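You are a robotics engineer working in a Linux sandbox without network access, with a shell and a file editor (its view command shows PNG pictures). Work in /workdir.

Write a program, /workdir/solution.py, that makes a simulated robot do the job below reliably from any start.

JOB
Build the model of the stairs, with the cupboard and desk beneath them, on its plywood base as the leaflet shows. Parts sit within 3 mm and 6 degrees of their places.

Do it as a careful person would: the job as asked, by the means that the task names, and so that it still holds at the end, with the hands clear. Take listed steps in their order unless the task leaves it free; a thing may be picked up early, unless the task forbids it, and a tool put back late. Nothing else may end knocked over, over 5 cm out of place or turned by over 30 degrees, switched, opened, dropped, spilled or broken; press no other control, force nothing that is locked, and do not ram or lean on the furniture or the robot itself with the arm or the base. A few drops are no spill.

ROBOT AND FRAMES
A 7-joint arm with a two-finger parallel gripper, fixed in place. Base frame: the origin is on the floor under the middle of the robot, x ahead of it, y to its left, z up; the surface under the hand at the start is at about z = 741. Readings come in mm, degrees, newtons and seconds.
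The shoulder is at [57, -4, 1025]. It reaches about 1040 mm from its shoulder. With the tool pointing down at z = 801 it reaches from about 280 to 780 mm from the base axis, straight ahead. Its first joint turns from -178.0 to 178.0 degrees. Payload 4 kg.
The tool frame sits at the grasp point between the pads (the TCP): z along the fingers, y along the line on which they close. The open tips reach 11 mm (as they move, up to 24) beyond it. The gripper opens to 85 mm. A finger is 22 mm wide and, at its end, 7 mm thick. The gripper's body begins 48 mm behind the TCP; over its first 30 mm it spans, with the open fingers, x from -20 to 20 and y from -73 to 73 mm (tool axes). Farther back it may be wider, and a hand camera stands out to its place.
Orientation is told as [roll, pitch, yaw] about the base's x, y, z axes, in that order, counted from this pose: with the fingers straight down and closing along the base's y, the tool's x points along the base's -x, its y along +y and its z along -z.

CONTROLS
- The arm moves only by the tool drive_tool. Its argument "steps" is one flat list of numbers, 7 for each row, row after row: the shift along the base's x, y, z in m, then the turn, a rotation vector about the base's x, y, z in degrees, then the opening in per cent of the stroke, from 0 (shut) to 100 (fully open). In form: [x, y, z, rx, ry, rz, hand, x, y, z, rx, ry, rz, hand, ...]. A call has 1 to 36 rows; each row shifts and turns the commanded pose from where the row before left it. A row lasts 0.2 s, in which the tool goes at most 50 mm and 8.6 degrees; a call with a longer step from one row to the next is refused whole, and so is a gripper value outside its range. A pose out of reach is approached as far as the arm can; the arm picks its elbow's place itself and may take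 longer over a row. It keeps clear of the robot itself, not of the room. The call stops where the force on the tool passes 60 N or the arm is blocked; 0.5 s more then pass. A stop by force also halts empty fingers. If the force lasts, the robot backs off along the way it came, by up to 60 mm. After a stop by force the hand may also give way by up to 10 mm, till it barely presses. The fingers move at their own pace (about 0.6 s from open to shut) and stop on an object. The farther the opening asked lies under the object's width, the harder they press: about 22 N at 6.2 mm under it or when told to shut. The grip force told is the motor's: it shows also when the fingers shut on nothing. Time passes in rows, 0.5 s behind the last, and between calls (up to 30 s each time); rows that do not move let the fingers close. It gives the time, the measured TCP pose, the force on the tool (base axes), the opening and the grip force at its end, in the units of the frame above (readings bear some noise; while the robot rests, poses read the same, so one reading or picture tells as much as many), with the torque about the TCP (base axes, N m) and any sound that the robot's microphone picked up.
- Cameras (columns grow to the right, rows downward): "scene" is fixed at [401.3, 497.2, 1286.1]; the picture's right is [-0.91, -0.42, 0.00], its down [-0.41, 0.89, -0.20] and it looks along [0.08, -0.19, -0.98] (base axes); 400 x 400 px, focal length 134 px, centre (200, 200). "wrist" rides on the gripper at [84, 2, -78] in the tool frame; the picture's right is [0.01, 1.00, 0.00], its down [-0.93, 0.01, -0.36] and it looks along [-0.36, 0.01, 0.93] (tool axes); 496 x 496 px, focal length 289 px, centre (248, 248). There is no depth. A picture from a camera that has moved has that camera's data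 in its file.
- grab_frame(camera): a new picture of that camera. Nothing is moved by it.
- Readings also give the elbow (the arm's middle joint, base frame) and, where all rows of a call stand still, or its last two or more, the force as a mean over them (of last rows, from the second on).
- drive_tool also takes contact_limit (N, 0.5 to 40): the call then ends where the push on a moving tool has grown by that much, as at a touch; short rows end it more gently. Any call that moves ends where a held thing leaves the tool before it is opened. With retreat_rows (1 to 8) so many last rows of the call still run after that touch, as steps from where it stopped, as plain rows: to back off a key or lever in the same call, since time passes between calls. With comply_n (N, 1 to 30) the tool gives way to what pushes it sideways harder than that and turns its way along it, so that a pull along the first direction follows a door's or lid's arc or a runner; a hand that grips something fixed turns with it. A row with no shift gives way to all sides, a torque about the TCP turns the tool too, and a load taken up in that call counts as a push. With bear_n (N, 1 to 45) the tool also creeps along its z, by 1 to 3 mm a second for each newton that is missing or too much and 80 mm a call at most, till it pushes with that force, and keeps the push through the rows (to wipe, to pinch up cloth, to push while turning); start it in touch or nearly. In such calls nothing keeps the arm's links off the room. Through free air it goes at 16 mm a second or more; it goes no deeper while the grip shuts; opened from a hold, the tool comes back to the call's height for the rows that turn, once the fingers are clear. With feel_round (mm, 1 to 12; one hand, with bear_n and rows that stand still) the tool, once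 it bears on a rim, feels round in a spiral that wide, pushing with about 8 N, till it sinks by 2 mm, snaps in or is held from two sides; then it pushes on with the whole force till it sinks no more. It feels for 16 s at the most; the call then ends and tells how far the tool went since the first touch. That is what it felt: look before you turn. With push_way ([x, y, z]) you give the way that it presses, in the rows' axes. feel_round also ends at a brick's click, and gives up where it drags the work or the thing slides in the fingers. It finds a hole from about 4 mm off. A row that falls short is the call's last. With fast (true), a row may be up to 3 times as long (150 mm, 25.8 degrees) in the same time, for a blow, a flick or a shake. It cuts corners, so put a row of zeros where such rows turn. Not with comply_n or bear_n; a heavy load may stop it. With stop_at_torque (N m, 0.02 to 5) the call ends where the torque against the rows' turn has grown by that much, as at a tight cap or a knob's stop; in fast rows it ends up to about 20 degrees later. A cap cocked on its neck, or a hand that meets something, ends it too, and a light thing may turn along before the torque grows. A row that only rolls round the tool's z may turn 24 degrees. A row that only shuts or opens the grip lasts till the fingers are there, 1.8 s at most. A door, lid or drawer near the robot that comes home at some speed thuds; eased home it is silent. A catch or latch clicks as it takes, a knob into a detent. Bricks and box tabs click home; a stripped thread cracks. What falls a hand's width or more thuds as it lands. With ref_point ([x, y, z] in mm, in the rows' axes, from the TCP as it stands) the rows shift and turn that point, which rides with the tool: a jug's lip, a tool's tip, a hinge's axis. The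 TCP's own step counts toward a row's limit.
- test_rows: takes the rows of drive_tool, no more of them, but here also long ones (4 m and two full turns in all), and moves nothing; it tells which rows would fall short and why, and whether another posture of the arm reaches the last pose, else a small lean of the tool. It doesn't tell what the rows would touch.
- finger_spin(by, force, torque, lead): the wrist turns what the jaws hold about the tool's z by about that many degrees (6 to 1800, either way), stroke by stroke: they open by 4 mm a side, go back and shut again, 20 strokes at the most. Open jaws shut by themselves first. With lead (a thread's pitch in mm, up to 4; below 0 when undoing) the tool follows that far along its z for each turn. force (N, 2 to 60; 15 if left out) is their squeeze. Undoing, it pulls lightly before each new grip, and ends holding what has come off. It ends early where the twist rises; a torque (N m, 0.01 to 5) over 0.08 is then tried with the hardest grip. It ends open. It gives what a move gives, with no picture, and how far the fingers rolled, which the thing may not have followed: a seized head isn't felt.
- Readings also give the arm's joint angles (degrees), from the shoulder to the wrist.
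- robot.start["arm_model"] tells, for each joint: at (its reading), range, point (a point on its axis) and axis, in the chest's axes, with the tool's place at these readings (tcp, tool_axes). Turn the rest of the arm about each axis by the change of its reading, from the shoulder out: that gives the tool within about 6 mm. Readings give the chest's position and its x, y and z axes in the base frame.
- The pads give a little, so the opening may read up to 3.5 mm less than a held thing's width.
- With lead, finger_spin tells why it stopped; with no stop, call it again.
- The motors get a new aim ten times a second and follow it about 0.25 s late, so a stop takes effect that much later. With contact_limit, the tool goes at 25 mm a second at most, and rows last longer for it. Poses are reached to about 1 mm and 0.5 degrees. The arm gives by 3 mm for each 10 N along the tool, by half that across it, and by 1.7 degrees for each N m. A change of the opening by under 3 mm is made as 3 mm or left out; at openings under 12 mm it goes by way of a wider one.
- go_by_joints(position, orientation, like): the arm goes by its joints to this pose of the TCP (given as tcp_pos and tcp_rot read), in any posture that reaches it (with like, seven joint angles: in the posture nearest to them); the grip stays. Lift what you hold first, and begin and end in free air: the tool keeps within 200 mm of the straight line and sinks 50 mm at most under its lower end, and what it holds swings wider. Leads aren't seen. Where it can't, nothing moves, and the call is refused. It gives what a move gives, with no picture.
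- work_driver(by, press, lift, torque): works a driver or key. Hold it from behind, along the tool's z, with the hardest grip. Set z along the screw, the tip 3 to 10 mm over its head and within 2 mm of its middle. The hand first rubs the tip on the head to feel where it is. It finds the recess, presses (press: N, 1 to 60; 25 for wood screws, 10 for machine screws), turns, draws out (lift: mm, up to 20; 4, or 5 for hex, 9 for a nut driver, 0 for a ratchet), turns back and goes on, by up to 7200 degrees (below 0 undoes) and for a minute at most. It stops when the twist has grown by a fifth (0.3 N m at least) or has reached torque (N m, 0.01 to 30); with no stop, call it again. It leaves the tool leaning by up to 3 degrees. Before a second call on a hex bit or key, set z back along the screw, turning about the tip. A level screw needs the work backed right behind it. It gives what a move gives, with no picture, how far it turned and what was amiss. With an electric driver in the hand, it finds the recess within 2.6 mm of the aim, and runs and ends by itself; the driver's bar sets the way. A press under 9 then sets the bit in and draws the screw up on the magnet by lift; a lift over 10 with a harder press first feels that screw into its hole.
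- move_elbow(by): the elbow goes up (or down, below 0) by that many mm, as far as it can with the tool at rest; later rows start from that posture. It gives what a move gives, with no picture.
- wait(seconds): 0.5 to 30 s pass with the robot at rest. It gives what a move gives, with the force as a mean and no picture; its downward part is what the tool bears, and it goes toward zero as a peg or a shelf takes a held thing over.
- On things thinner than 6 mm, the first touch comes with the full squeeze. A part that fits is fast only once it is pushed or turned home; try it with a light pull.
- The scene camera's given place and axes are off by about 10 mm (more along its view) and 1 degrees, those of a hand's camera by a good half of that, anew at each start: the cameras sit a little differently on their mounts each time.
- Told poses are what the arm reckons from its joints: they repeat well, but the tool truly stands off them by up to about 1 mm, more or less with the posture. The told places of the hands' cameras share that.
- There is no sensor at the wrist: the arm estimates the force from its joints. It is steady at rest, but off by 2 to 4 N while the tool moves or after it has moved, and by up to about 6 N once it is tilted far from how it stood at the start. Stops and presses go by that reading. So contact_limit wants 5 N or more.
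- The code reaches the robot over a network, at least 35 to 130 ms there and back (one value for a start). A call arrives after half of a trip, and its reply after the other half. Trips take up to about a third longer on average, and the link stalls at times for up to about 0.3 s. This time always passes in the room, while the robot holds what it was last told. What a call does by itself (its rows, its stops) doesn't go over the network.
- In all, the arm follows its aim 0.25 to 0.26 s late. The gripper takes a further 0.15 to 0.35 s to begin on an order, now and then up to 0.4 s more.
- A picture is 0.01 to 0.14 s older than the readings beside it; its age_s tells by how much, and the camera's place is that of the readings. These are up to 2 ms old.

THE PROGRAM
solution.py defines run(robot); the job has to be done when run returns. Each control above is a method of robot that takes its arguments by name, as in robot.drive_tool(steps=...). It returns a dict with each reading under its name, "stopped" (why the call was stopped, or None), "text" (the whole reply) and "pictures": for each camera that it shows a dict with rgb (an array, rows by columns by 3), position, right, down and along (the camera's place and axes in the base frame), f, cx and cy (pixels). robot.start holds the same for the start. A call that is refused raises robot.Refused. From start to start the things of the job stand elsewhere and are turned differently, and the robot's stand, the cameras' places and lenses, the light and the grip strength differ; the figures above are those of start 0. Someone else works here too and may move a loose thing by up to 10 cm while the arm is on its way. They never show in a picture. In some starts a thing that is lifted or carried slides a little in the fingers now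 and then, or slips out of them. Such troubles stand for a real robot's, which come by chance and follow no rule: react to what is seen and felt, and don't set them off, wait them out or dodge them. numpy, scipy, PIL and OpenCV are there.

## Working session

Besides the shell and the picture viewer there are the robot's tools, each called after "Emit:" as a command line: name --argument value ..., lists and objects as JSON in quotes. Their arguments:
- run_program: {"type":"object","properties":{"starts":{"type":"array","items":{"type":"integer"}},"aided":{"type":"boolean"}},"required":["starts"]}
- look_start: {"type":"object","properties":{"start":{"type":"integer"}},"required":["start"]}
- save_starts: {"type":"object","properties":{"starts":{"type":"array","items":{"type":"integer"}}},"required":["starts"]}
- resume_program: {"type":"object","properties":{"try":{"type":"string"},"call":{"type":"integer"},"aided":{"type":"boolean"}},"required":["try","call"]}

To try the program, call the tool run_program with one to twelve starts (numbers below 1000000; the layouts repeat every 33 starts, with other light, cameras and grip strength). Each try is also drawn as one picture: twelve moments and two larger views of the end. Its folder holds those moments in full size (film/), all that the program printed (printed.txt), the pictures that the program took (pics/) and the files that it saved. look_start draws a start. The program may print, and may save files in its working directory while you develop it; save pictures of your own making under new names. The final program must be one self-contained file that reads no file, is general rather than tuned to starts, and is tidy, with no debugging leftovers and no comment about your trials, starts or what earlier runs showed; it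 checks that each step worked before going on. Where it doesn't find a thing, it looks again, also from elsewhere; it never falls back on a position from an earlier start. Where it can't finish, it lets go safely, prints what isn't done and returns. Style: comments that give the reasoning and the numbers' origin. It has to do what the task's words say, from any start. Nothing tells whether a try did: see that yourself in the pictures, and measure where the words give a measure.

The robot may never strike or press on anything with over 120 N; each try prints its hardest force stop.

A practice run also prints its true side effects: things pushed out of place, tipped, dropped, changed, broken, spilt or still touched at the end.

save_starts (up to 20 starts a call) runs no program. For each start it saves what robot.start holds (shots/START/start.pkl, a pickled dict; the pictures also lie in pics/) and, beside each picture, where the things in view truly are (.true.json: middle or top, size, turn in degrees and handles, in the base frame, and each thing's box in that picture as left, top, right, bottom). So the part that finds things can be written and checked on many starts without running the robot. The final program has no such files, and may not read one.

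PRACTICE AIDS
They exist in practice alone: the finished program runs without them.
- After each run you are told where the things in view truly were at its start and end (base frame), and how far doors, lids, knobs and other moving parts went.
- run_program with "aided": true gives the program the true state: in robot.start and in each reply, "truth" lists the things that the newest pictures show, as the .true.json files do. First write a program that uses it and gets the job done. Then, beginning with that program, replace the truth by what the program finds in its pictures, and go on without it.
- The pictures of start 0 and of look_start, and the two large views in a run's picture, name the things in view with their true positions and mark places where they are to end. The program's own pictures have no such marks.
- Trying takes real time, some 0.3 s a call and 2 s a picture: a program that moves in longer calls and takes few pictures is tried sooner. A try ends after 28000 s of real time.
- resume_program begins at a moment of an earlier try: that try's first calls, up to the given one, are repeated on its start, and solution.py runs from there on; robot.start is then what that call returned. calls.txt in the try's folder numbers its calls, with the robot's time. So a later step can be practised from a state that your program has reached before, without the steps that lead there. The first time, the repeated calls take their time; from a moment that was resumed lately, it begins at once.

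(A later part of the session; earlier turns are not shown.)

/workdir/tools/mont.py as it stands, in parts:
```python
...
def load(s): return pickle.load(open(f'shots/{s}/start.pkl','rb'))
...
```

View /workdir/v/sc0.png

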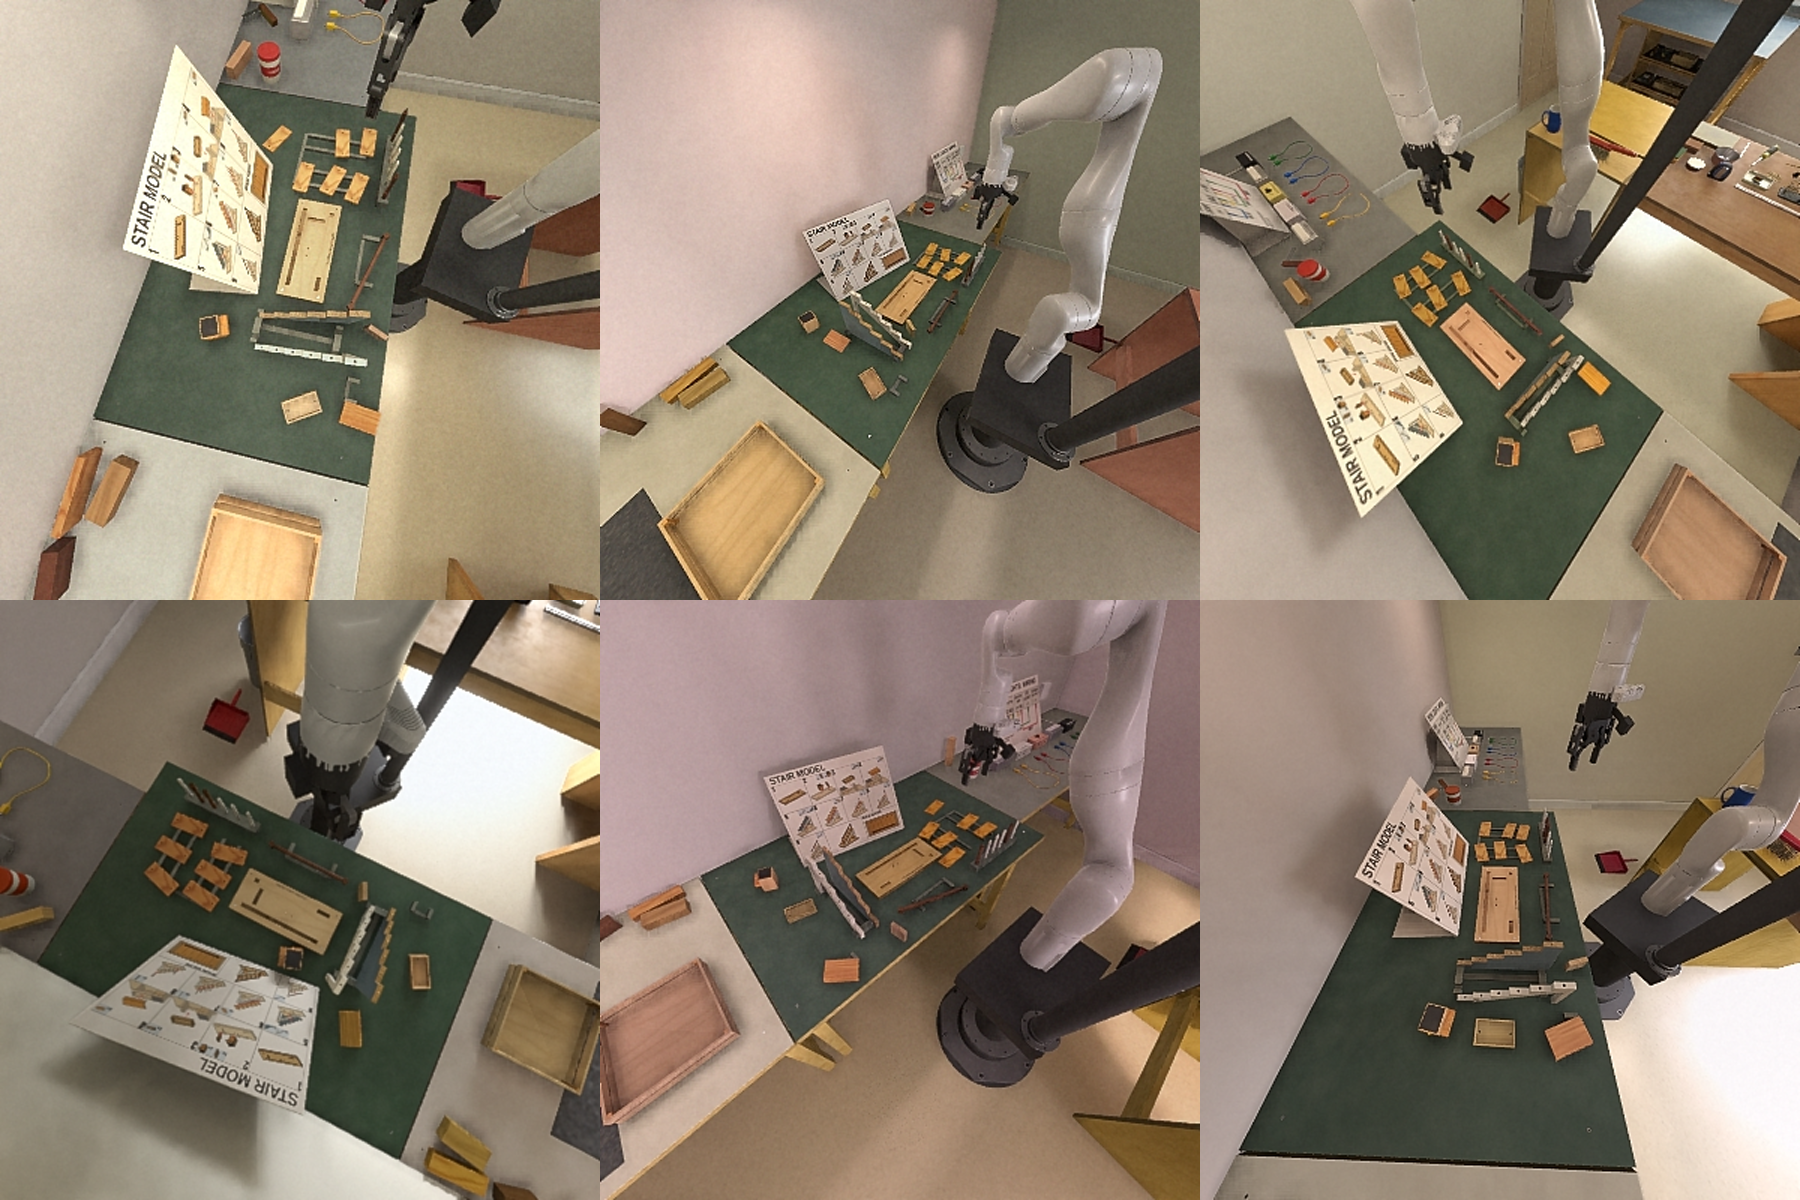

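View /workdir/v/wr0.png

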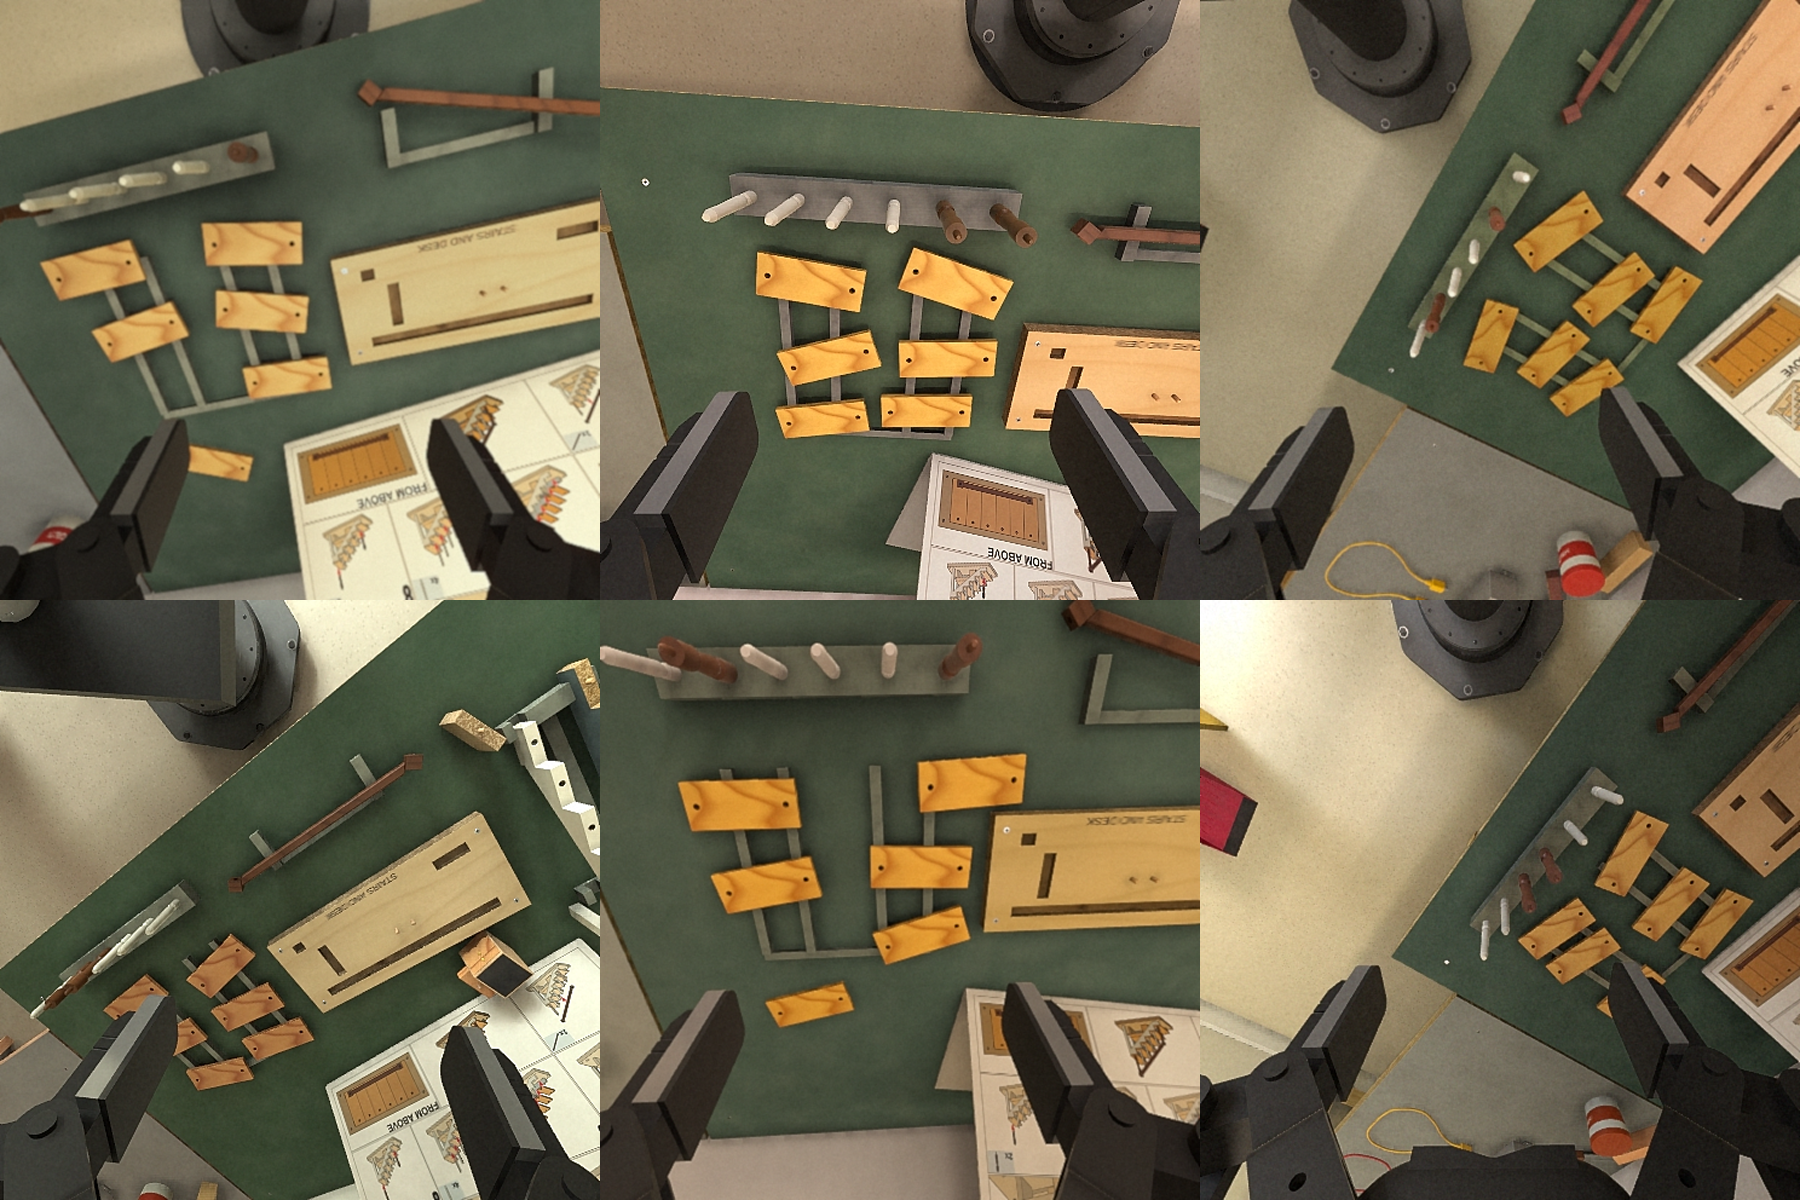

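```bash
cd /workdir; cat > tools/geo.py <<'E'
import numpy as np, json, pickle, cv2
from PIL import Image
def loadpic(path):
    c=json.load(open(path.replace('.png','.json')))
    c={k:(np.array(v,float) if isinstance(v,list) else v) for k,v in c.items()}
    c['rgb']=np.array(Image.open(path).convert('RGB')); return c
def ray(c,u,v):
    d=c['along']+(u-c['cx'])/c['f']*c['right']+(v-c['cy'])/c['f']*c['down']; return d/np.linalg.norm(d)
def onz(c,u,v,z):
    d=ray(c,u,v); return c['position']+d*(z-c['position'][2])/d[2]
def proj(c,P):
    d=np.asarray(P,float)-c['position']; z=d@c['along']
    return np.stack([c['cx']+c['f']*(d@c['right'])/z,c['cy']+c['f']*(d@c['down'])/z],-1)
def tri(obs):
    A=np.zeros((3,3));b=np.zeros(3)
    for c,u,v in obs:
        d=ray(c,u,v);M=np.eye(3)-np.outer(d,d);A+=M;b+=M@c['position']
    return np.linalg.solve(A,b)
E
python3 - <<'E'
import sys; sys.path.insert(0,'/workdir/tools')
from geo import *
d=pickle.load(open('/workdir/shots/0/start.pkl','rb'))
s=d['pictures']['scene'];w=d['pictures']['wrist']
print(onz(w,236,366,745), onz(s,183,103,745), onz(s,172,195,745))
for z in (950,1000,1050,1100):
    a=onz(s,118,30,z);b=onz(s,83,167,z);print(z,a,b,np.linalg.norm(a-b))
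print(onz(w,274,213,755),onz(w,291,301,755),onz(s,199,133,755),onz(s,228,138,755),onz(s,214,201,755),onz(s,184,196,755))
E
```

```text
[702.70795355  52.27715742 745.        ] [723.77155459  -8.13878374 745.        ] [562.87488974 424.04097705 745.        ]
950 [941.78689437   3.10302992 950.        ] [755.57275668 482.52909792 950.        ] 514.3199974241849
1000 [ 861.38122725   76.60748843 1000.        ] [ 702.86928202  484.71161831 1000.        ] 437.80705523076256
1050 [ 780.97556014  150.11194693 1050.        ] [ 650.16580735  486.8941387  1050.        ] 361.2941130373402
1100 [ 700.56989302  223.61640544 1100.        ] [ 597.46233269  489.0766591  1100.        ] 284.78117084391783
[455.12302047  99.97176828 755.        ] [579.04048519 128.9157799  755.        ] [580.33158006 117.50706545 755.        ] [451.56511101  86.56944177 755.        ] [394.1962838  376.90248307 755.        ] [513.54247272 408.76046305 755.        ]
```

```bash
cd /workdir; cat > tools/xlib.py <<'E'
import numpy as np, json, pickle, time
from scipy.spatial.transform import Rotation as Rot
from PIL import Image
R0=np.diag([-1.,1.,-1.])
def Rz(a): return Rot.from_euler('z',a,degrees=True).as_matrix()
def Ry(a): return Rot.from_euler('y',a,degrees=True).as_matrix()
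def Rx(a): return Rot.from_euler('x',a,degrees=True).as_matrix()
def toolR(r): return Rot.from_euler('xyz',r,degrees=True).as_matrix()@R0
class X:
    def __init__(s,robot):
        s.r=robot; s.last=robot.start; s.hand=min(100,robot.start['opening']/0.85); s.log=[]
        w=robot.start['pictures'].get('wrist') if robot.start.get('pictures') else None
        if w is None:
            s.last=robot.grab_frame(camera='wrist'); w=s.last['pictures']['wrist']
            if 'tcp_pos' not in s.last: s.last=robot.start
        s.cp=s.R.T@(w['position']-s.p); s.cR=s.R.T@np.stack([w['right'],w['down'],w['along']],1)
    @property
    def p(s): return np.array(s.last['tcp_pos'],float)
    @property
    def R(s): return toolR(s.last['tcp_rot'])
    def move(s,p,R=None,hand=None,step=45,**kw):
        R=s.R if R is None else R
        if hand is not None: s.hand=hand
        d=np.asarray(p,float)-s.p; rv=Rot.from_matrix(R@s.R.T).as_rotvec(degrees=True)
        n=int(max(1,np.ceil(np.linalg.norm(d)/step),np.ceil(np.linalg.norm(rv)/8)))
        row=list(d/n/1000)+list(rv/n)+[s.hand]
        while n>0:
            k=min(n,36); n-=k
            s.last=s.r.drive_tool(steps=[float(v) for v in row]*k,**kw)
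            if s.last['stopped']: print('STOP',s.last['stopped']); break
        return s.last
    def look(s,target,dist,yaw,pitch=0,roll=0,name=None):
        R=Rz(yaw)@Ry(pitch)@Rx(roll)@R0
        c=np.asarray(target,float)-dist*(R@s.cR[:,2])
        p=c-R@s.cp
        s.move(p,R)
        return s.shot(name)
    def shot(s,name=None):
        g=s.r.grab_frame(camera='wrist')
        s.log.append(dict(name=name,pic=g['pictures']['wrist'],p=s.p,R=s.R,truth=g.get('truth'),opening=s.last['opening']))
        return g
    def save(s,n='log.pkl'): pickle.dump(s.log,open(n,'wb'))
E
cat tools/xlib.py > solution.py; cat >> solution.py <<'E'
def run(robot):
    x=X(robot)
    print([a for a in dir(robot) if not a.startswith('_')])
    print(robot.start.get('truth'))
    t=time.time()
    r=x.move([450,200,1080],Rz(13)@R0); print(r['text'],r.keys(),r['pictures'].keys(),time.time()-t)
    t=time.time();g=x.shot('top'); print(g['text'],g.keys(),time.time()-t)
    f=Rz(13)[:,0]; l=Rz(13)[:,1]
    c=np.array([720,275,870.])
    x.look(c,360,13,-35,name='leaf')
    for v in (1,0,-1):
        for h in ((1.5,0.5,-0.5,-1.5) if v!=0 else (-1.5,-.5,.5,1.5)):
            g=x.look(c+h*100*l+v*75*(0.5*f+np.array([0,0,.86])),200,13,-35,name=f'leaf{v}_{h}')
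            print(x.p)
    print(g.get('truth'))
    x.save()
E
```

```text
(no output)
```

Emit:
run_program --starts '[0]' --aided true

```text
start 0: the program ran to its end; ended at 23 s after 28 calls; force stops 0; side effects: none; picture: runs/003_start0/film.png
truly, at the start (base frame, mm): model cupboard middle [616.0, 556.0, 769.0], turned -145.0 degrees; model desk leg middle [241.0, 399.0, 768.0], turned -101.0 degrees; model desk well middle [337.0, 642.0, 748.0], turned 43.0 degrees; model desk lid middle [200.0, 604.0, 751.0], turned -174.0 degrees; wall string middle [417.0, 438.0, 824.0], turned -159.0 degrees; open string middle [391.0, 521.0, 820.0], turned -161.0 degrees; stair tread middle [441.0, 13.0, 754.0], turned 1.0 degrees; newel post middle [356.0, 18.0, 799.0], turned -77.0 degrees; stair tread middle [468.0, -158.0, 754.0], turned 13.0 degrees; baluster middle [366.0, -27.0, 793.0], turned -77.0 degrees; stair tread middle [517.0, 19.0, 754.0], turned -5.0 degrees; baluster middle [384.0, -107.0, 793.0], turned -77.0 degrees; stair tread middle [542.0, -120.0, 754.0], turned 20.0 degrees; baluster middle [393.0, -146.0, 793.0], turned -77.0 degrees; stair tread middle [603.0, 46.0, 754.0], turned 9.0 degrees; baluster middle [375.0, -68.0, 793.0], turned -77.0 degrees
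truly, at the end (base frame, mm): model cupboard middle [616.0, 556.0, 769.0], turned -145.0 degrees; model desk leg middle [241.0, 399.0, 768.0], turned -101.0 degrees; model desk well middle [337.0, 642.0, 748.0], turned 43.0 degrees; model desk lid middle [200.0, 604.0, 751.0], turned -174.0 degrees; wall string middle [417.0, 438.0, 824.0], turned -159.0 degrees; open string middle [391.0, 521.0, 820.0], turned -161.0 degrees; stair tread middle [441.0, 13.0, 754.0], turned 1.0 degrees; newel post middle [356.0, 18.0, 799.0], turned -77.0 degrees; stair tread middle [468.0, -158.0, 754.0], turned 13.0 degrees; baluster middle [366.0, -27.0, 793.0], turned -77.0 degrees; stair tread middle [517.0, 19.0, 754.0], turned -5.0 degrees; baluster middle [384.0, -107.0, 793.0], turned -77.0 degrees; stair tread middle [542.0, -120.0, 754.0], turned 20.0 degrees; baluster middle [393.0, -146.0, 793.0], turned -77.0 degrees; stair tread middle [603.0, 46.0, 754.0], turned 9.0 degrees; baluster middle [375.0, -68.0, 793.0], turned -77.0 degrees
5.5 1032.1]
[ 695.2  318.5 1032.6]
[ 717.9  218.5 1032.7]
[ 741.4  123.3 1031.5]
[703.9 114.6 968.5]
[681.7 210.8 967.7]
[658.6 308.1 968.4]
[636.9 406.3 968.8]
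[599.6 398.3 903.2]
[622.1 301.2 901.8]
[644.9 203.3 904.1]
[667.2 106.1 903.7]
[{'name': 'model cupboard', 'centre': [616.0, 556.0, 769.0], 'size': [60.0, 50.0, 56.0], 'yaw': -145.0, 'tilt': 0, 'foot_top_z': [741.0, 797.0]}, {'name': 'model desk leg', 'centre': [241.0, 399.0, 768.0], 'size': [12.0, 50.0, 54.0], 'yaw': -101.0, 'tilt': 0, 'foot_top_z': [741.0, 795.0]}, {'name': 'model desk well', 'centre': [337.0, 642.0, 748.0], 'size': [89.0, 50.0, 14.0], 'yaw': 43.0, 'tilt': 0, 'foot_top_z': [741.0, 755.0]}, {'name': 'model desk lid', 'centre': [200.0, 604.0, 751.0], 'size': [89.0, 56.0, 16.0], 'yaw': -174.0, 'tilt': 6, 'foot_top_z': [741.0, 762.0]}, {'name': 'wall string', 'centre': [417.0, 438.0, 824.0], 'size': [240.0, 12.0, 164.0], 'yaw': -159.0, 'tilt': 1, 'foot_top_z': [741.0, 907.0]}, {'name': 'open string', 'centre': [391.0, 521.0, 820.0], 'size': [240.0, 12.0, 158.0], 'yaw': -161.0, 'tilt': 0, 'foot_top_z': [741.0, 899.0]}, {'name': 'stair tread', 'centre': [441.0, 13.0, 754.0], 'size': [43.0, 100.0, 6.0], 'yaw': 1.0, 'tilt': 0, 'foot_top_z': [751.0, 757.0]}, {'name': 'newel post', 'centre': [356.0, 18.0, 799.0], 'size': [14.0, 14.0, 107.0], 'yaw': -77.0, 'tilt': 0, 'foot_top_z': [746.0, 853.0]}, {'name': 'stair tread', 'centre': [468.0, -158.0, 754.0], 'size': [43.0, 100.0, 6.0], 'yaw': 13.0, 'tilt': 0, 'foot_top_z': [751.0, 757.0]}, {'name': 'baluster', 'centre': [366.0, -27.0, 793.0], 'size': [10.0, 10.0, 95.0], 'yaw': -77.0, 'tilt': 0, 'foot_top_z': [746.0, 841.0]}, {'name': 'stair tread', 'centre': [517.0, 19.0, 754.0], 'size': [43.0, 100.0, 6.0], 'yaw': -5.0, 'tilt': 0, 'foot_top_z': [751.0, 757.0]}, {'name': 'baluster', 'centre': [384.0, -107.0, 793.0], 'size': [10.0, 10.0, 95.0], 'yaw': -77.0, 'tilt': 0, 'foot_top_z': [746.0, 841.0]}, {'name': 'stair tread',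 'centre': [542.0, -120.0, 754.0], 'size': [43.0, 100.0, 6.0], 'yaw': 20.0, 'tilt': 0, 'foot_top_z': [751.0, 757.0]}, {'name': 'baluster', 'centre': [393.0, -146.0, 793.0], 'size': [10.0, 10.0, 95.0], 'yaw': -77.0, 'tilt': 0, 'foot_top_z': [746.0, 841.0]}, {'name': 'stair tread', 'centre': [603.0, 46.0, 754.0], 'size': [43.0, 100.0, 6.0], 'yaw': 9.0, 'tilt': 0, 'foot_top_z': [751.0, 757.0]}, {'name': 'baluster', 'centre': [375.0, -68.0, 793.0], 'size': [10.0, 10.0, 95.0], 'yaw': -77.0, 'tilt': 0, 'foot_top_z': [746.0, 841.0]}]
```

```bash
cd /workdir; ls -R runs/003_start0 | head -70 | tr '\n' ' '; cut -c1-400 runs/003_start0/printed.txt | head -40; head -5 runs/003_start0/calls.txt | cut -c1-200
python3 - <<'E'
import pickle,numpy as np,cv2
from PIL import Image
L=pickle.load(open('/workdir/runs/003_start0/log.pkl','rb'))
ims=[np.rot90(l['pic']['rgb'],2) for l in L]
Image.fromarray(np.hstack([cv2.resize(i,None,fx=2,fy=2,interpolation=cv2.INTER_CUBIC) for i in ims[:2]])).save('/workdir/v/a.png')
E
```

```text
runs/003_start0: calls.txt film film.png log.pkl pics printed.txt solution.py  runs/003_start0/film: 00_0s.png 01_0s.png 02_5s.png 03_5s.png 04_12s.png 05_12s.png 06_17s.png 07_17s.png 08_23s.png 09_23s.png 10_23s.png 11_23s.png  runs/003_start0/pics: 000_scene.json 000_scene.png 000_wrist.json 000_wrist.png 002_wrist.json 002_wrist.png 004_wrist.json 004_wrist.png 007_wrist.json 007_wrist.png 009_wrist.json 009_wrist.png 011_wrist.json 011_wrist.png 013_wrist.json 013_wrist.png 016_wrist.json 016_wrist.png 018_wrist.json 018_wrist.png 020_wrist.json 020_wrist.png 023_wrist.json 023_wrist.png 025_wrist.json 025_wrist.png 027_wrist.json 027_wrist.png 029_wrist.json 029_wrist.png 032_wrist.json 032_wrist.png ['Refused', 'start']
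[{'name': 'model cupboard', 'centre': [616.0, 556.0, 769.0], 'size': [60.0, 50.0, 56.0], 'yaw': -145.0, 'tilt': 0, 'foot_top_z': [741.0, 797.0]}, {'name': 'model desk leg', 'centre': [241.0, 399.0, 768.0], 'size': [12.0, 50.0, 54.0], 'yaw': -101.0, 'tilt': 0, 'foot_top_z': [741.0, 795.0]}, {'name': 'model desk well', 'centre': [337.0, 642.0, 748.0], 'size': [89.0, 50.0, 14.0], 'yaw': 43.0, 'tilt':
t: 2.1
tcp_pos: [450.9, 199.9, 1080.0]
tcp_rot: [0.0, -0.1, 12.8]
force: [-0.7, 1.0, -1.1]
torque: [0.01, -0.17, 0.11]
opening: 85.2
finger_force: 0.0
joint angles: [-11.0, 29.4, -64.2, 77.8, 26.2, 88.6, 142.1]
elbow: [256.1, -47.1, 1394.1]
joints allow a turn about the tool's z of: [340.0, -60.0]
chest position: [0.1, -0.0, 1024.7]
chest axes: [[1.0, 0.0, 0.0], [0.0, 1.0, 0.0], [0.0, 0.0, 1.0]] dict_keys(['stopped', 'text', 't', 'tcp_pos', 'tcp_rot', 'force', 'torque', 'opening', 'finger_force', 'joint angles', 'elbow', "joints allow a turn about the tool's z of", 'chest position', 'chest axes', 'truth', 'pictures']) dict_keys([]) 0.96598219871521
taken dict_keys(['stopped', 'text', 'taken', 'truth', 'pictures']) 0.40652942657470703
[ 673.4  415.5 1032.1]
[ 695.2  318.5 1032.6]
[ 717.9  218.5 1032.7]
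[ 741.4  123.3 1031.5]
[703.9 114.6 968.5]
[681.7 210.8 967.7]
[658.6 308.1 968.4]
[636.9 406.3 968.8]
[599.6 398.3 903.2]
[622.1 301.2 901.8]
[644.9 203.3 904.1]
[667.2 106.1 903.7]
[{'name': 'model cupboard', 'centre': [616.0, 556.0, 769.0], 'size': [60.0, 50.0, 56.0], 'yaw': -145.0, 'tilt': 0, 'foot_top_z': [741.0, 797.0]}, {'name': 'model desk leg', 'centre': [241.0, 399.0, 768.0], 'size': [12.0, 50.0, 54.0], 'yaw': -101.0, 'tilt': 0, 'foot_top_z': [741.0, 795.0]}, {'name': 'model desk well', 'centre': [337.0, 642.0, 748.0], 'size': [89.0, 50.0, 14.0], 'yaw': 43.0, 'tilt':
1 2.1 s drive_tool
2 2.1 s grab_frame
3 3.7 s drive_tool
4 3.7 s grab_frame
5 5.5 s drive_tool
```

View /workdir/v/a.png

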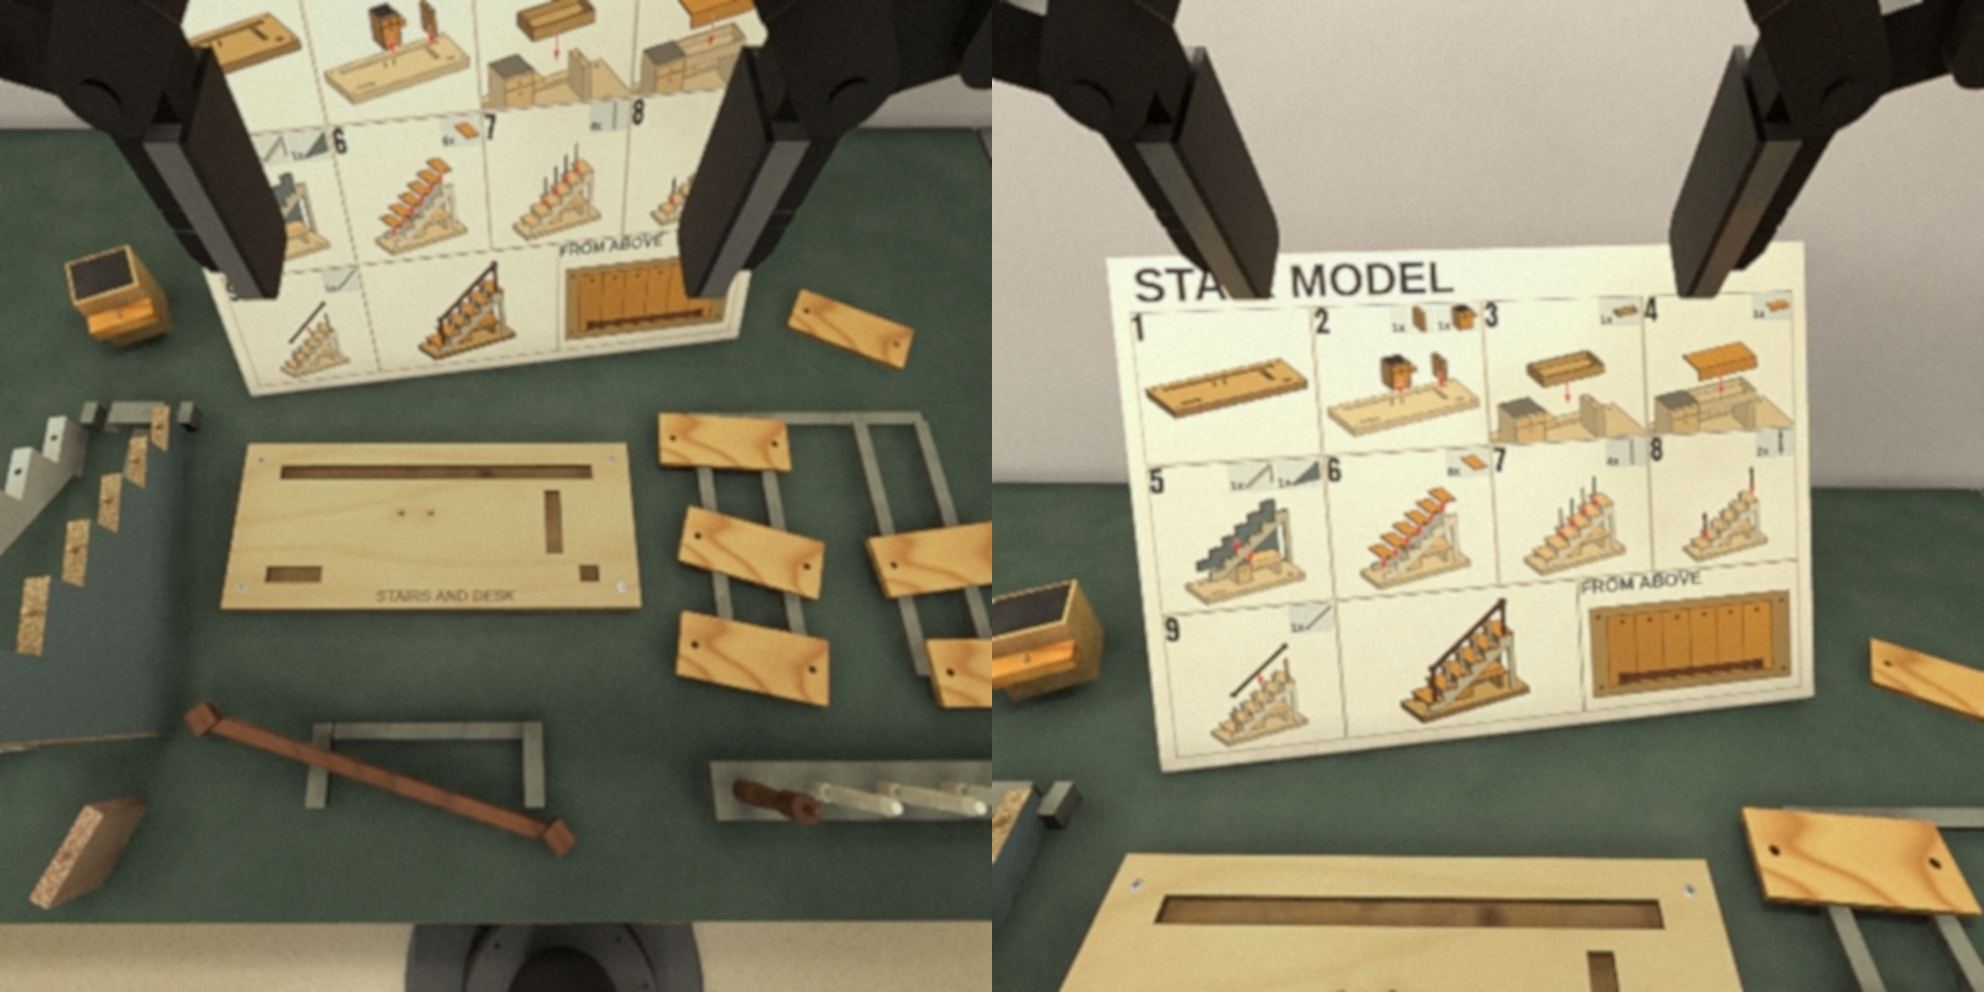

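View /workdir/runs/003_start0/film.png

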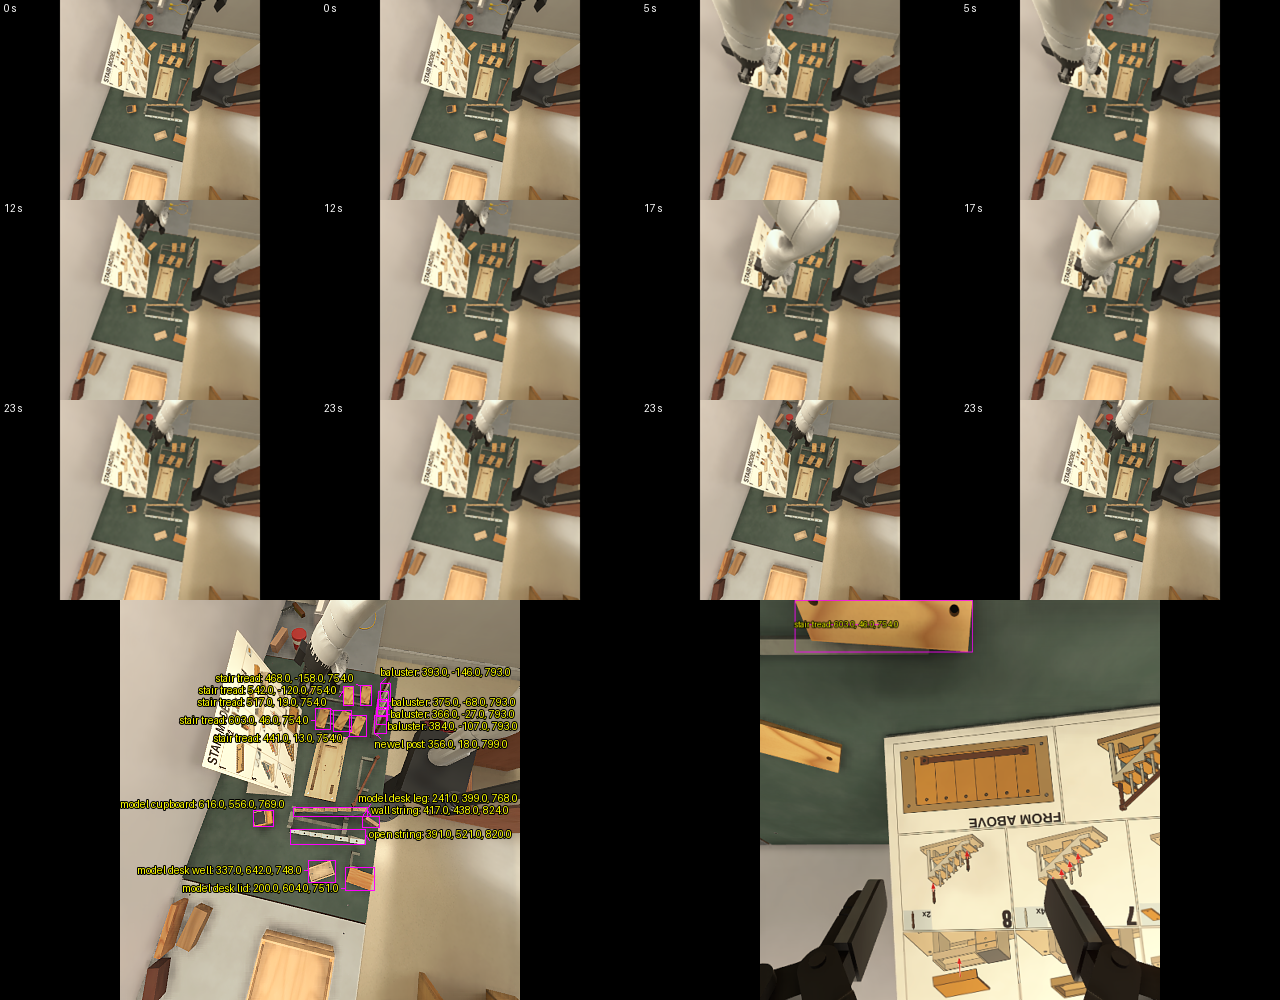

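```bash
cd /workdir; python3 - <<'E'
import pickle,numpy as np,cv2,sys
sys.path.insert(0,'tools')
from geo import *
L=pickle.load(open('/workdir/runs/003_start0/log.pkl','rb'))
def un(u,v): return 495.5-(u+.5)/2+0, 495.5-(v+.5)/2
a,b=L[0]['pic'],L[1]['pic']
BL=tri([(a,*un(250,396)),(b,*un(1162-992,772))]);BR=tri([(a,*un(738,337)),(b,*un(1813-992,697))])
M=tri([(a,*un(332,126)),(b,*un(1325-992,456))])
print(BL,BR,M)
ex=(BR-BL)/np.linalg.norm(BR-BL); n=np.cross(ex,M-BL);n/=np.linalg.norm(n);ey=np.cross(n,ex)
def onp(c,u,v):
    d=ray(c,u,v);return c['position']+d*((BL-c['position'])@n)/(d@n)
print(onp(b,*un(1106-992,258)),onp(b,*un(1804-992,241)),n,ex,ey)
s=4.5
U,V=np.meshgrid(np.arange(0,400,1/s),np.arange(300,0,-1/s))
P=BL+U[...,None]*ex+V[...,None]*ey
best=np.full(U.shape,1e9);out=np.zeros(U.shape+(3,),np.uint8)
for l in L[2:]:
    c=l['pic'];uv=proj(c,P).astype(np.float32)
    im=cv2.remap(c['rgb'],uv[...,0],uv[...,1],cv2.INTER_CUBIC)
    d=np.hypot(uv[...,0]-248,uv[...,1]-248);m=d<best;out[m]=im[m];best[m]=d[m]
Image.fromarray(out).save('v/a.png')
E
```

```text
[603.73307293 495.1555423  650.78760952] [688.93247585  61.55324788 772.41968853] [659.34927516 348.6422287  918.86158933]
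[ 655.98090242  436.72062264 1012.0798569 ] [ 706.19075659  139.37219829 1025.97264623] [-0.98027485 -0.16011444  0.11586454] [ 0.1858919  -0.94605306  0.26538236] [0.06712245 0.28168593 0.957156  ]
```

View /workdir/v/a.png

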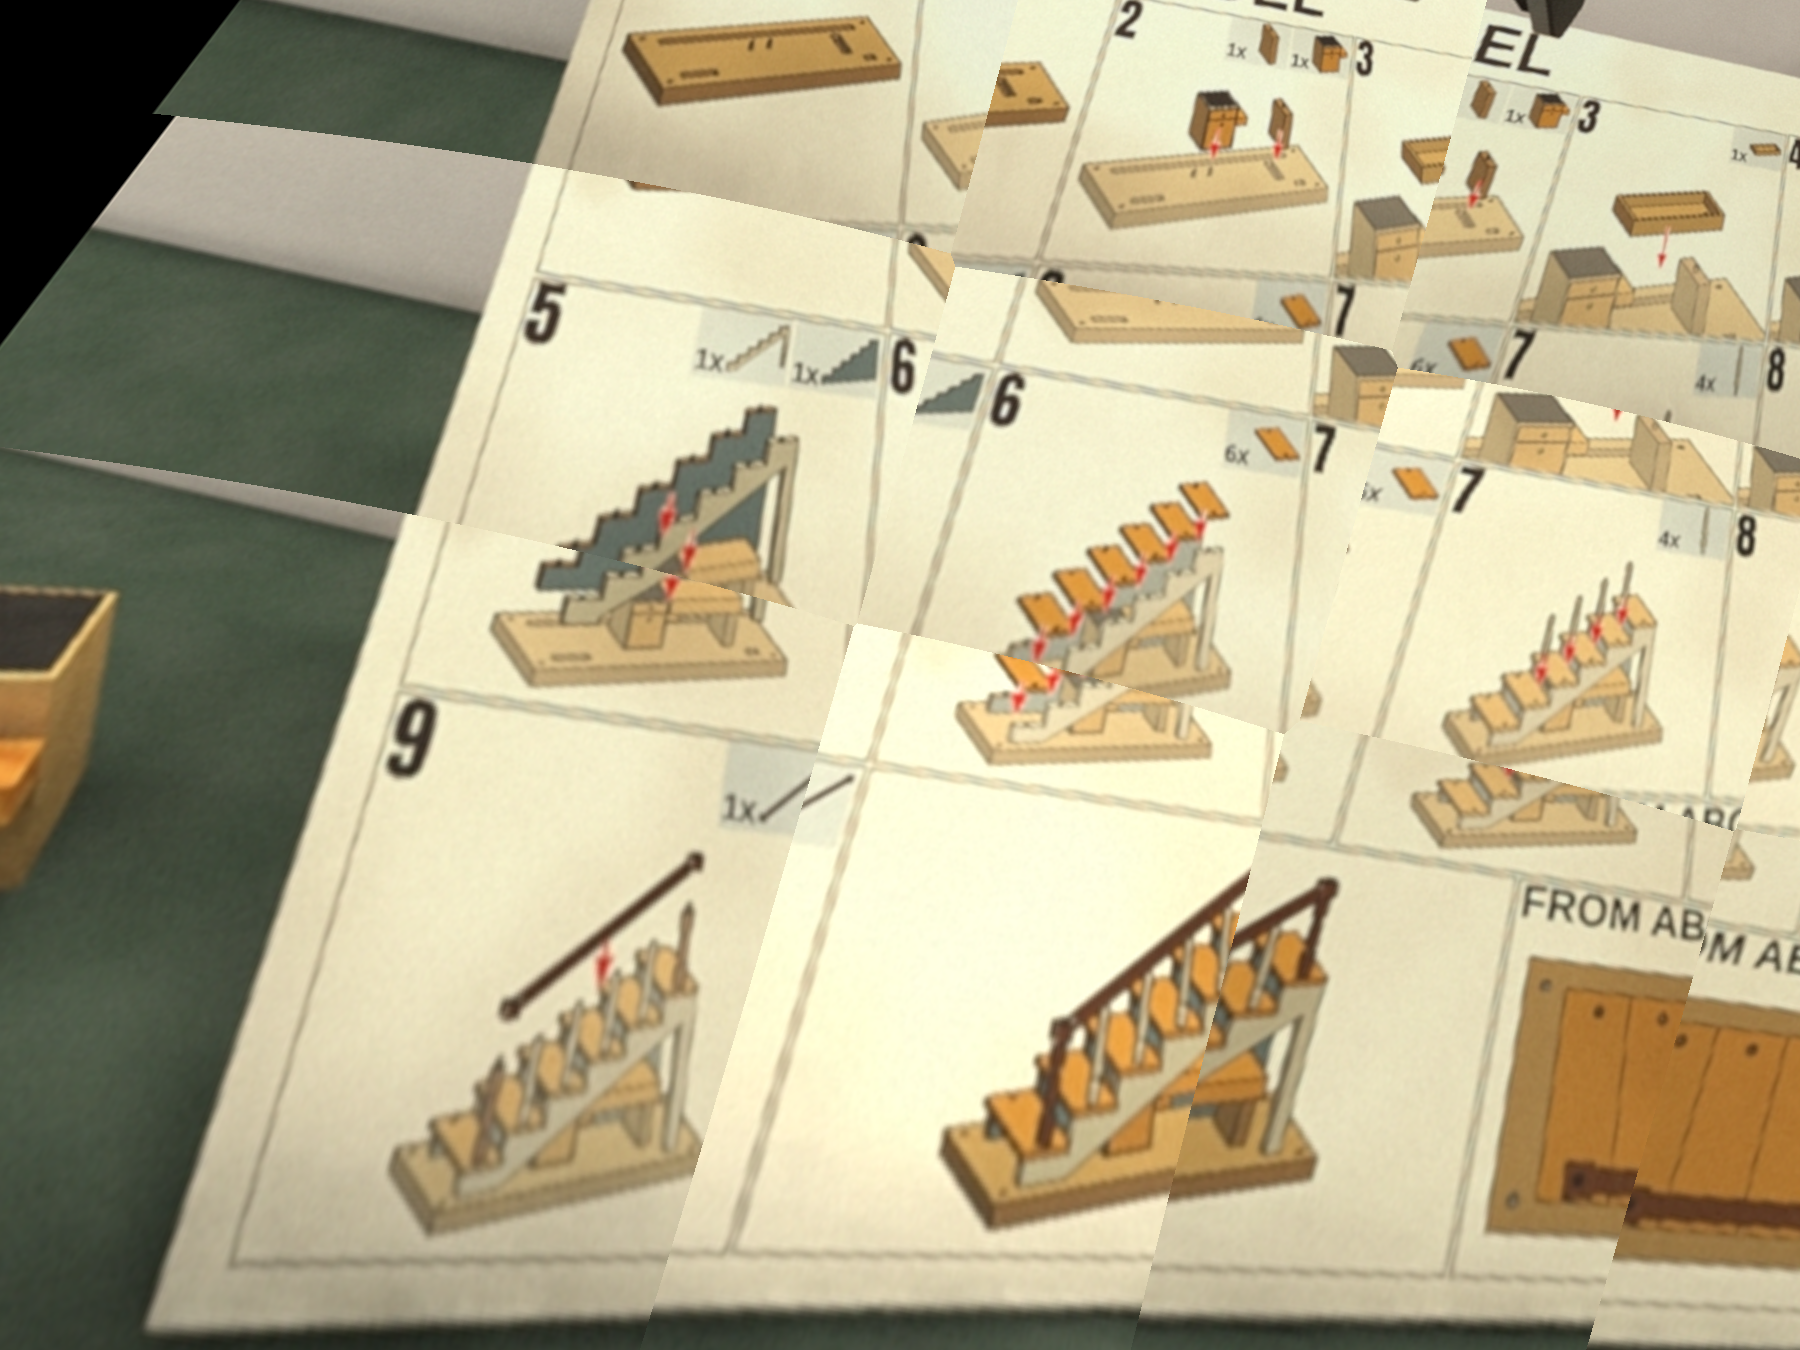

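```bash
cd /workdir; python3 - <<'E'
import sys; sys.path.insert(0,'/workdir/tools')
from geo import *
d=pickle.load(open('/workdir/shots/1/start.pkl','rb'))
s=d['pictures']['scene'];w=d['pictures']['wrist']
k=496/600
print('base',onz(w,(1025-600)*k,330*k,750),onz(w,(1007-600)*k,430*k,750),'leaf',onz(w,(933-600)*k,455*k,735),'rail',onz(w,(1087-600)*k,232*k,750))
k=400/600
print(onz(s,(937-600)*k,312*k,750),onz(s,(908-600)*k,297*k,750),onz(s,(840-600)*k,302*k,735),onz(s,(910-600)*k,262*k,735),onz(s,(801-600)*k,231*k,995),onz(s,(890-600)*k,199*k,995))
E
python3 - <<'E'
import re
s=open('/workdir/tools/xlib.py').read()
a=s.index('    def move(');b=s.index('    def look(')
s=s[:a]+'''    def move(s,p,R=None,hand=None,step=45,**kw):
        R=s.R if R is None else R
        if hand is not None: s.hand=hand
        p=np.asarray(p,float)
        def split(R):
            M=R@R0; t=Rot.align_vectors([M[:,2]],[[0,0,1.]])[0]
            return t.as_rotvec(),(t.inv()*Rot.from_matrix(M)).as_rotvec(degrees=True)[2]
        az=lambda p:np.degrees(np.arctan2(p[1],p[0]-60))
        wrap=lambda a:(a+180)%360-180
        t0,y0=split(s.R);t1,y1=split(R)
        w0=s.p-310*s.R[:,2];w1=p-310*R[:,2]
        j7=s.last['joint angles'][6]
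        j0=j7+wrap(y0-az(w0)-180-j7)
        dy=wrap(y1-y0); j1=j0+dy-(az(w1)-az(w0))
        if abs(j1)>195: dy-=360*np.sign(j1)
        n=int(max(1,np.ceil(np.linalg.norm(p-s.p)/step),np.ceil((abs(dy)+np.degrees(np.linalg.norm(t1-t0)))/8)))
        Rs=[Rot.from_rotvec(t0+(t1-t0)*i/n)*Rot.from_euler('z',y0+dy*i/n,degrees=True) for i in range(n+1)]
        rows=[[float(v) for v in list((p-s.p)/n/1000)+list((Rs[i+1]*Rs[i].inv()).as_rotvec(degrees=True))+[s.hand]] for i in range(n)]
        for i in range(0,n,36):
            s.last=s.r.drive_tool(steps=sum(rows[i:i+36],[]),**kw)
            if s.last['stopped']: print('STOP',s.last['stopped']); break
        if np.linalg.norm(p-s.p)>5: print('short',p.round(),s.p,s.last['joint angles'])
        return s.last
    def hop(s,p,R,z):
        if s.p[2]<z-2: s.move([*s.p[:2],z])
        s.move([p[0],p[1],max(z,p[2])],R)
        if p[2]<z: s.move(p,R)
'''+s[b:]
s=s.replace("roll=0,name=None):","roll=0,name=None,safe=0):").replace("        s.move(p,R)\n        return s.shot","        s.hop(p,R,safe)\n        return s.shot")
open('/workdir/tools/xlib.py','w').write(s)
E
```

```text
base [ 452.69193169 -276.2808101   750.        ] [ 584.42290999 -280.14418225  750.        ] leaf [ 639.96160088 -362.69308798  735.        ] rail [ 353.90985391 -234.39550635  750.        ]
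[381.35714065 -90.76441047 750.        ] [ 519.82579726 -108.3075466   750.        ] [762.32581672  43.34102653 735.        ] [ 631.6458107  -343.87720693  735.        ] [923.74186537  -4.61307159 995.        ] [ 778.60362613 -410.18359418  995.        ]
```

```bash
cd /workdir; cat tools/xlib.py > solution.py; cat >> solution.py <<'E'
def run(robot):
    x=X(robot)
    f=Rz(-17)[:,0]; l=Rz(-17)[:,1]
    b=np.array([701,-160,735.]); up=0.52*f+np.array([0,0,.854])
    for v in (235,145,52):
        for h in ((1.5,0.5,-0.5,-1.5) if v!=145 else (-1.5,-.5,.5,1.5)):
            x.look(b+h*100*l+v*up,150,-17,-20,name=f'leaf{v}_{h}')
    def orbit(name,c,dist,yaws,pitch,safe=0):
        for i,y in enumerate(yaws):
            x.look(c,dist,y,pitch,name=f'{name}_{y}_{pitch}_{dist}',safe=max(safe,960 if i==0 else 0))
    orbit('base',[528,-130,750],300,range(0,360,45),0)
    for yy in (-230,-130,-30):
        orbit(f'base{yy}',[528,yy,750],190,(0,90,270),10)
    orbit('base',[528,-130,750],190,(0,90),-35)
    orbit('tread',[409,-347,745],160,(0,90,180,270),10,900)
    orbit('tread',[493,-351,745],200,(90,180),-35,900)
    orbit('rack',[337,-360,800],200,(0,45,135,180),-35,930)
    orbit('rack',[337,-360,790],200,(180,),-55,930)
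    orbit('rack',[337,-360,830],170,(0,90,180,270),10,900)
    for yy in (-215,-110,0):
        orbit(f'rail{yy}',[360,yy,750],180,(0,90,180),5,880)
        orbit(f'rail{yy}',[360,yy,750],200,(90,135,180) if yy<-50 else (90,135),-35,880)
    orbit('leg',[441,30,770],180,(45,90,135),0,880)
    orbit('leg',[441,30,770],180,(45,90,135),-35,880)
    orbit('well',[459,264,740],160,(0,225,270,315),0,960)
    orbit('well',[459,264,740],180,(225,270,315),-35,880)
    orbit('lid',[658,200,740],200,(180,225,270),0,960)
    orbit('lid',[658,200,740],180,(250,270,315),-35,880)
    orbit('cup',[798,181,770],180,(45,90,270,315),-5,960)
    orbit('cup',[798,181,770],180,(70,270,315),-30,960)
    orbit('str',[530,113,820],300,range(0,360,45),0,980)
    for xx in (450,530,610):
        orbit(f'str{xx}',[xx,113,810],250,(90,270),-40,980)
        orbit(f'str{xx}',[xx,113,790+(xx-450)*.62],190,(0,90,270),5,960)
    x.move([500,0,1050])
    x.save()
E
```

```text
(no output)
```

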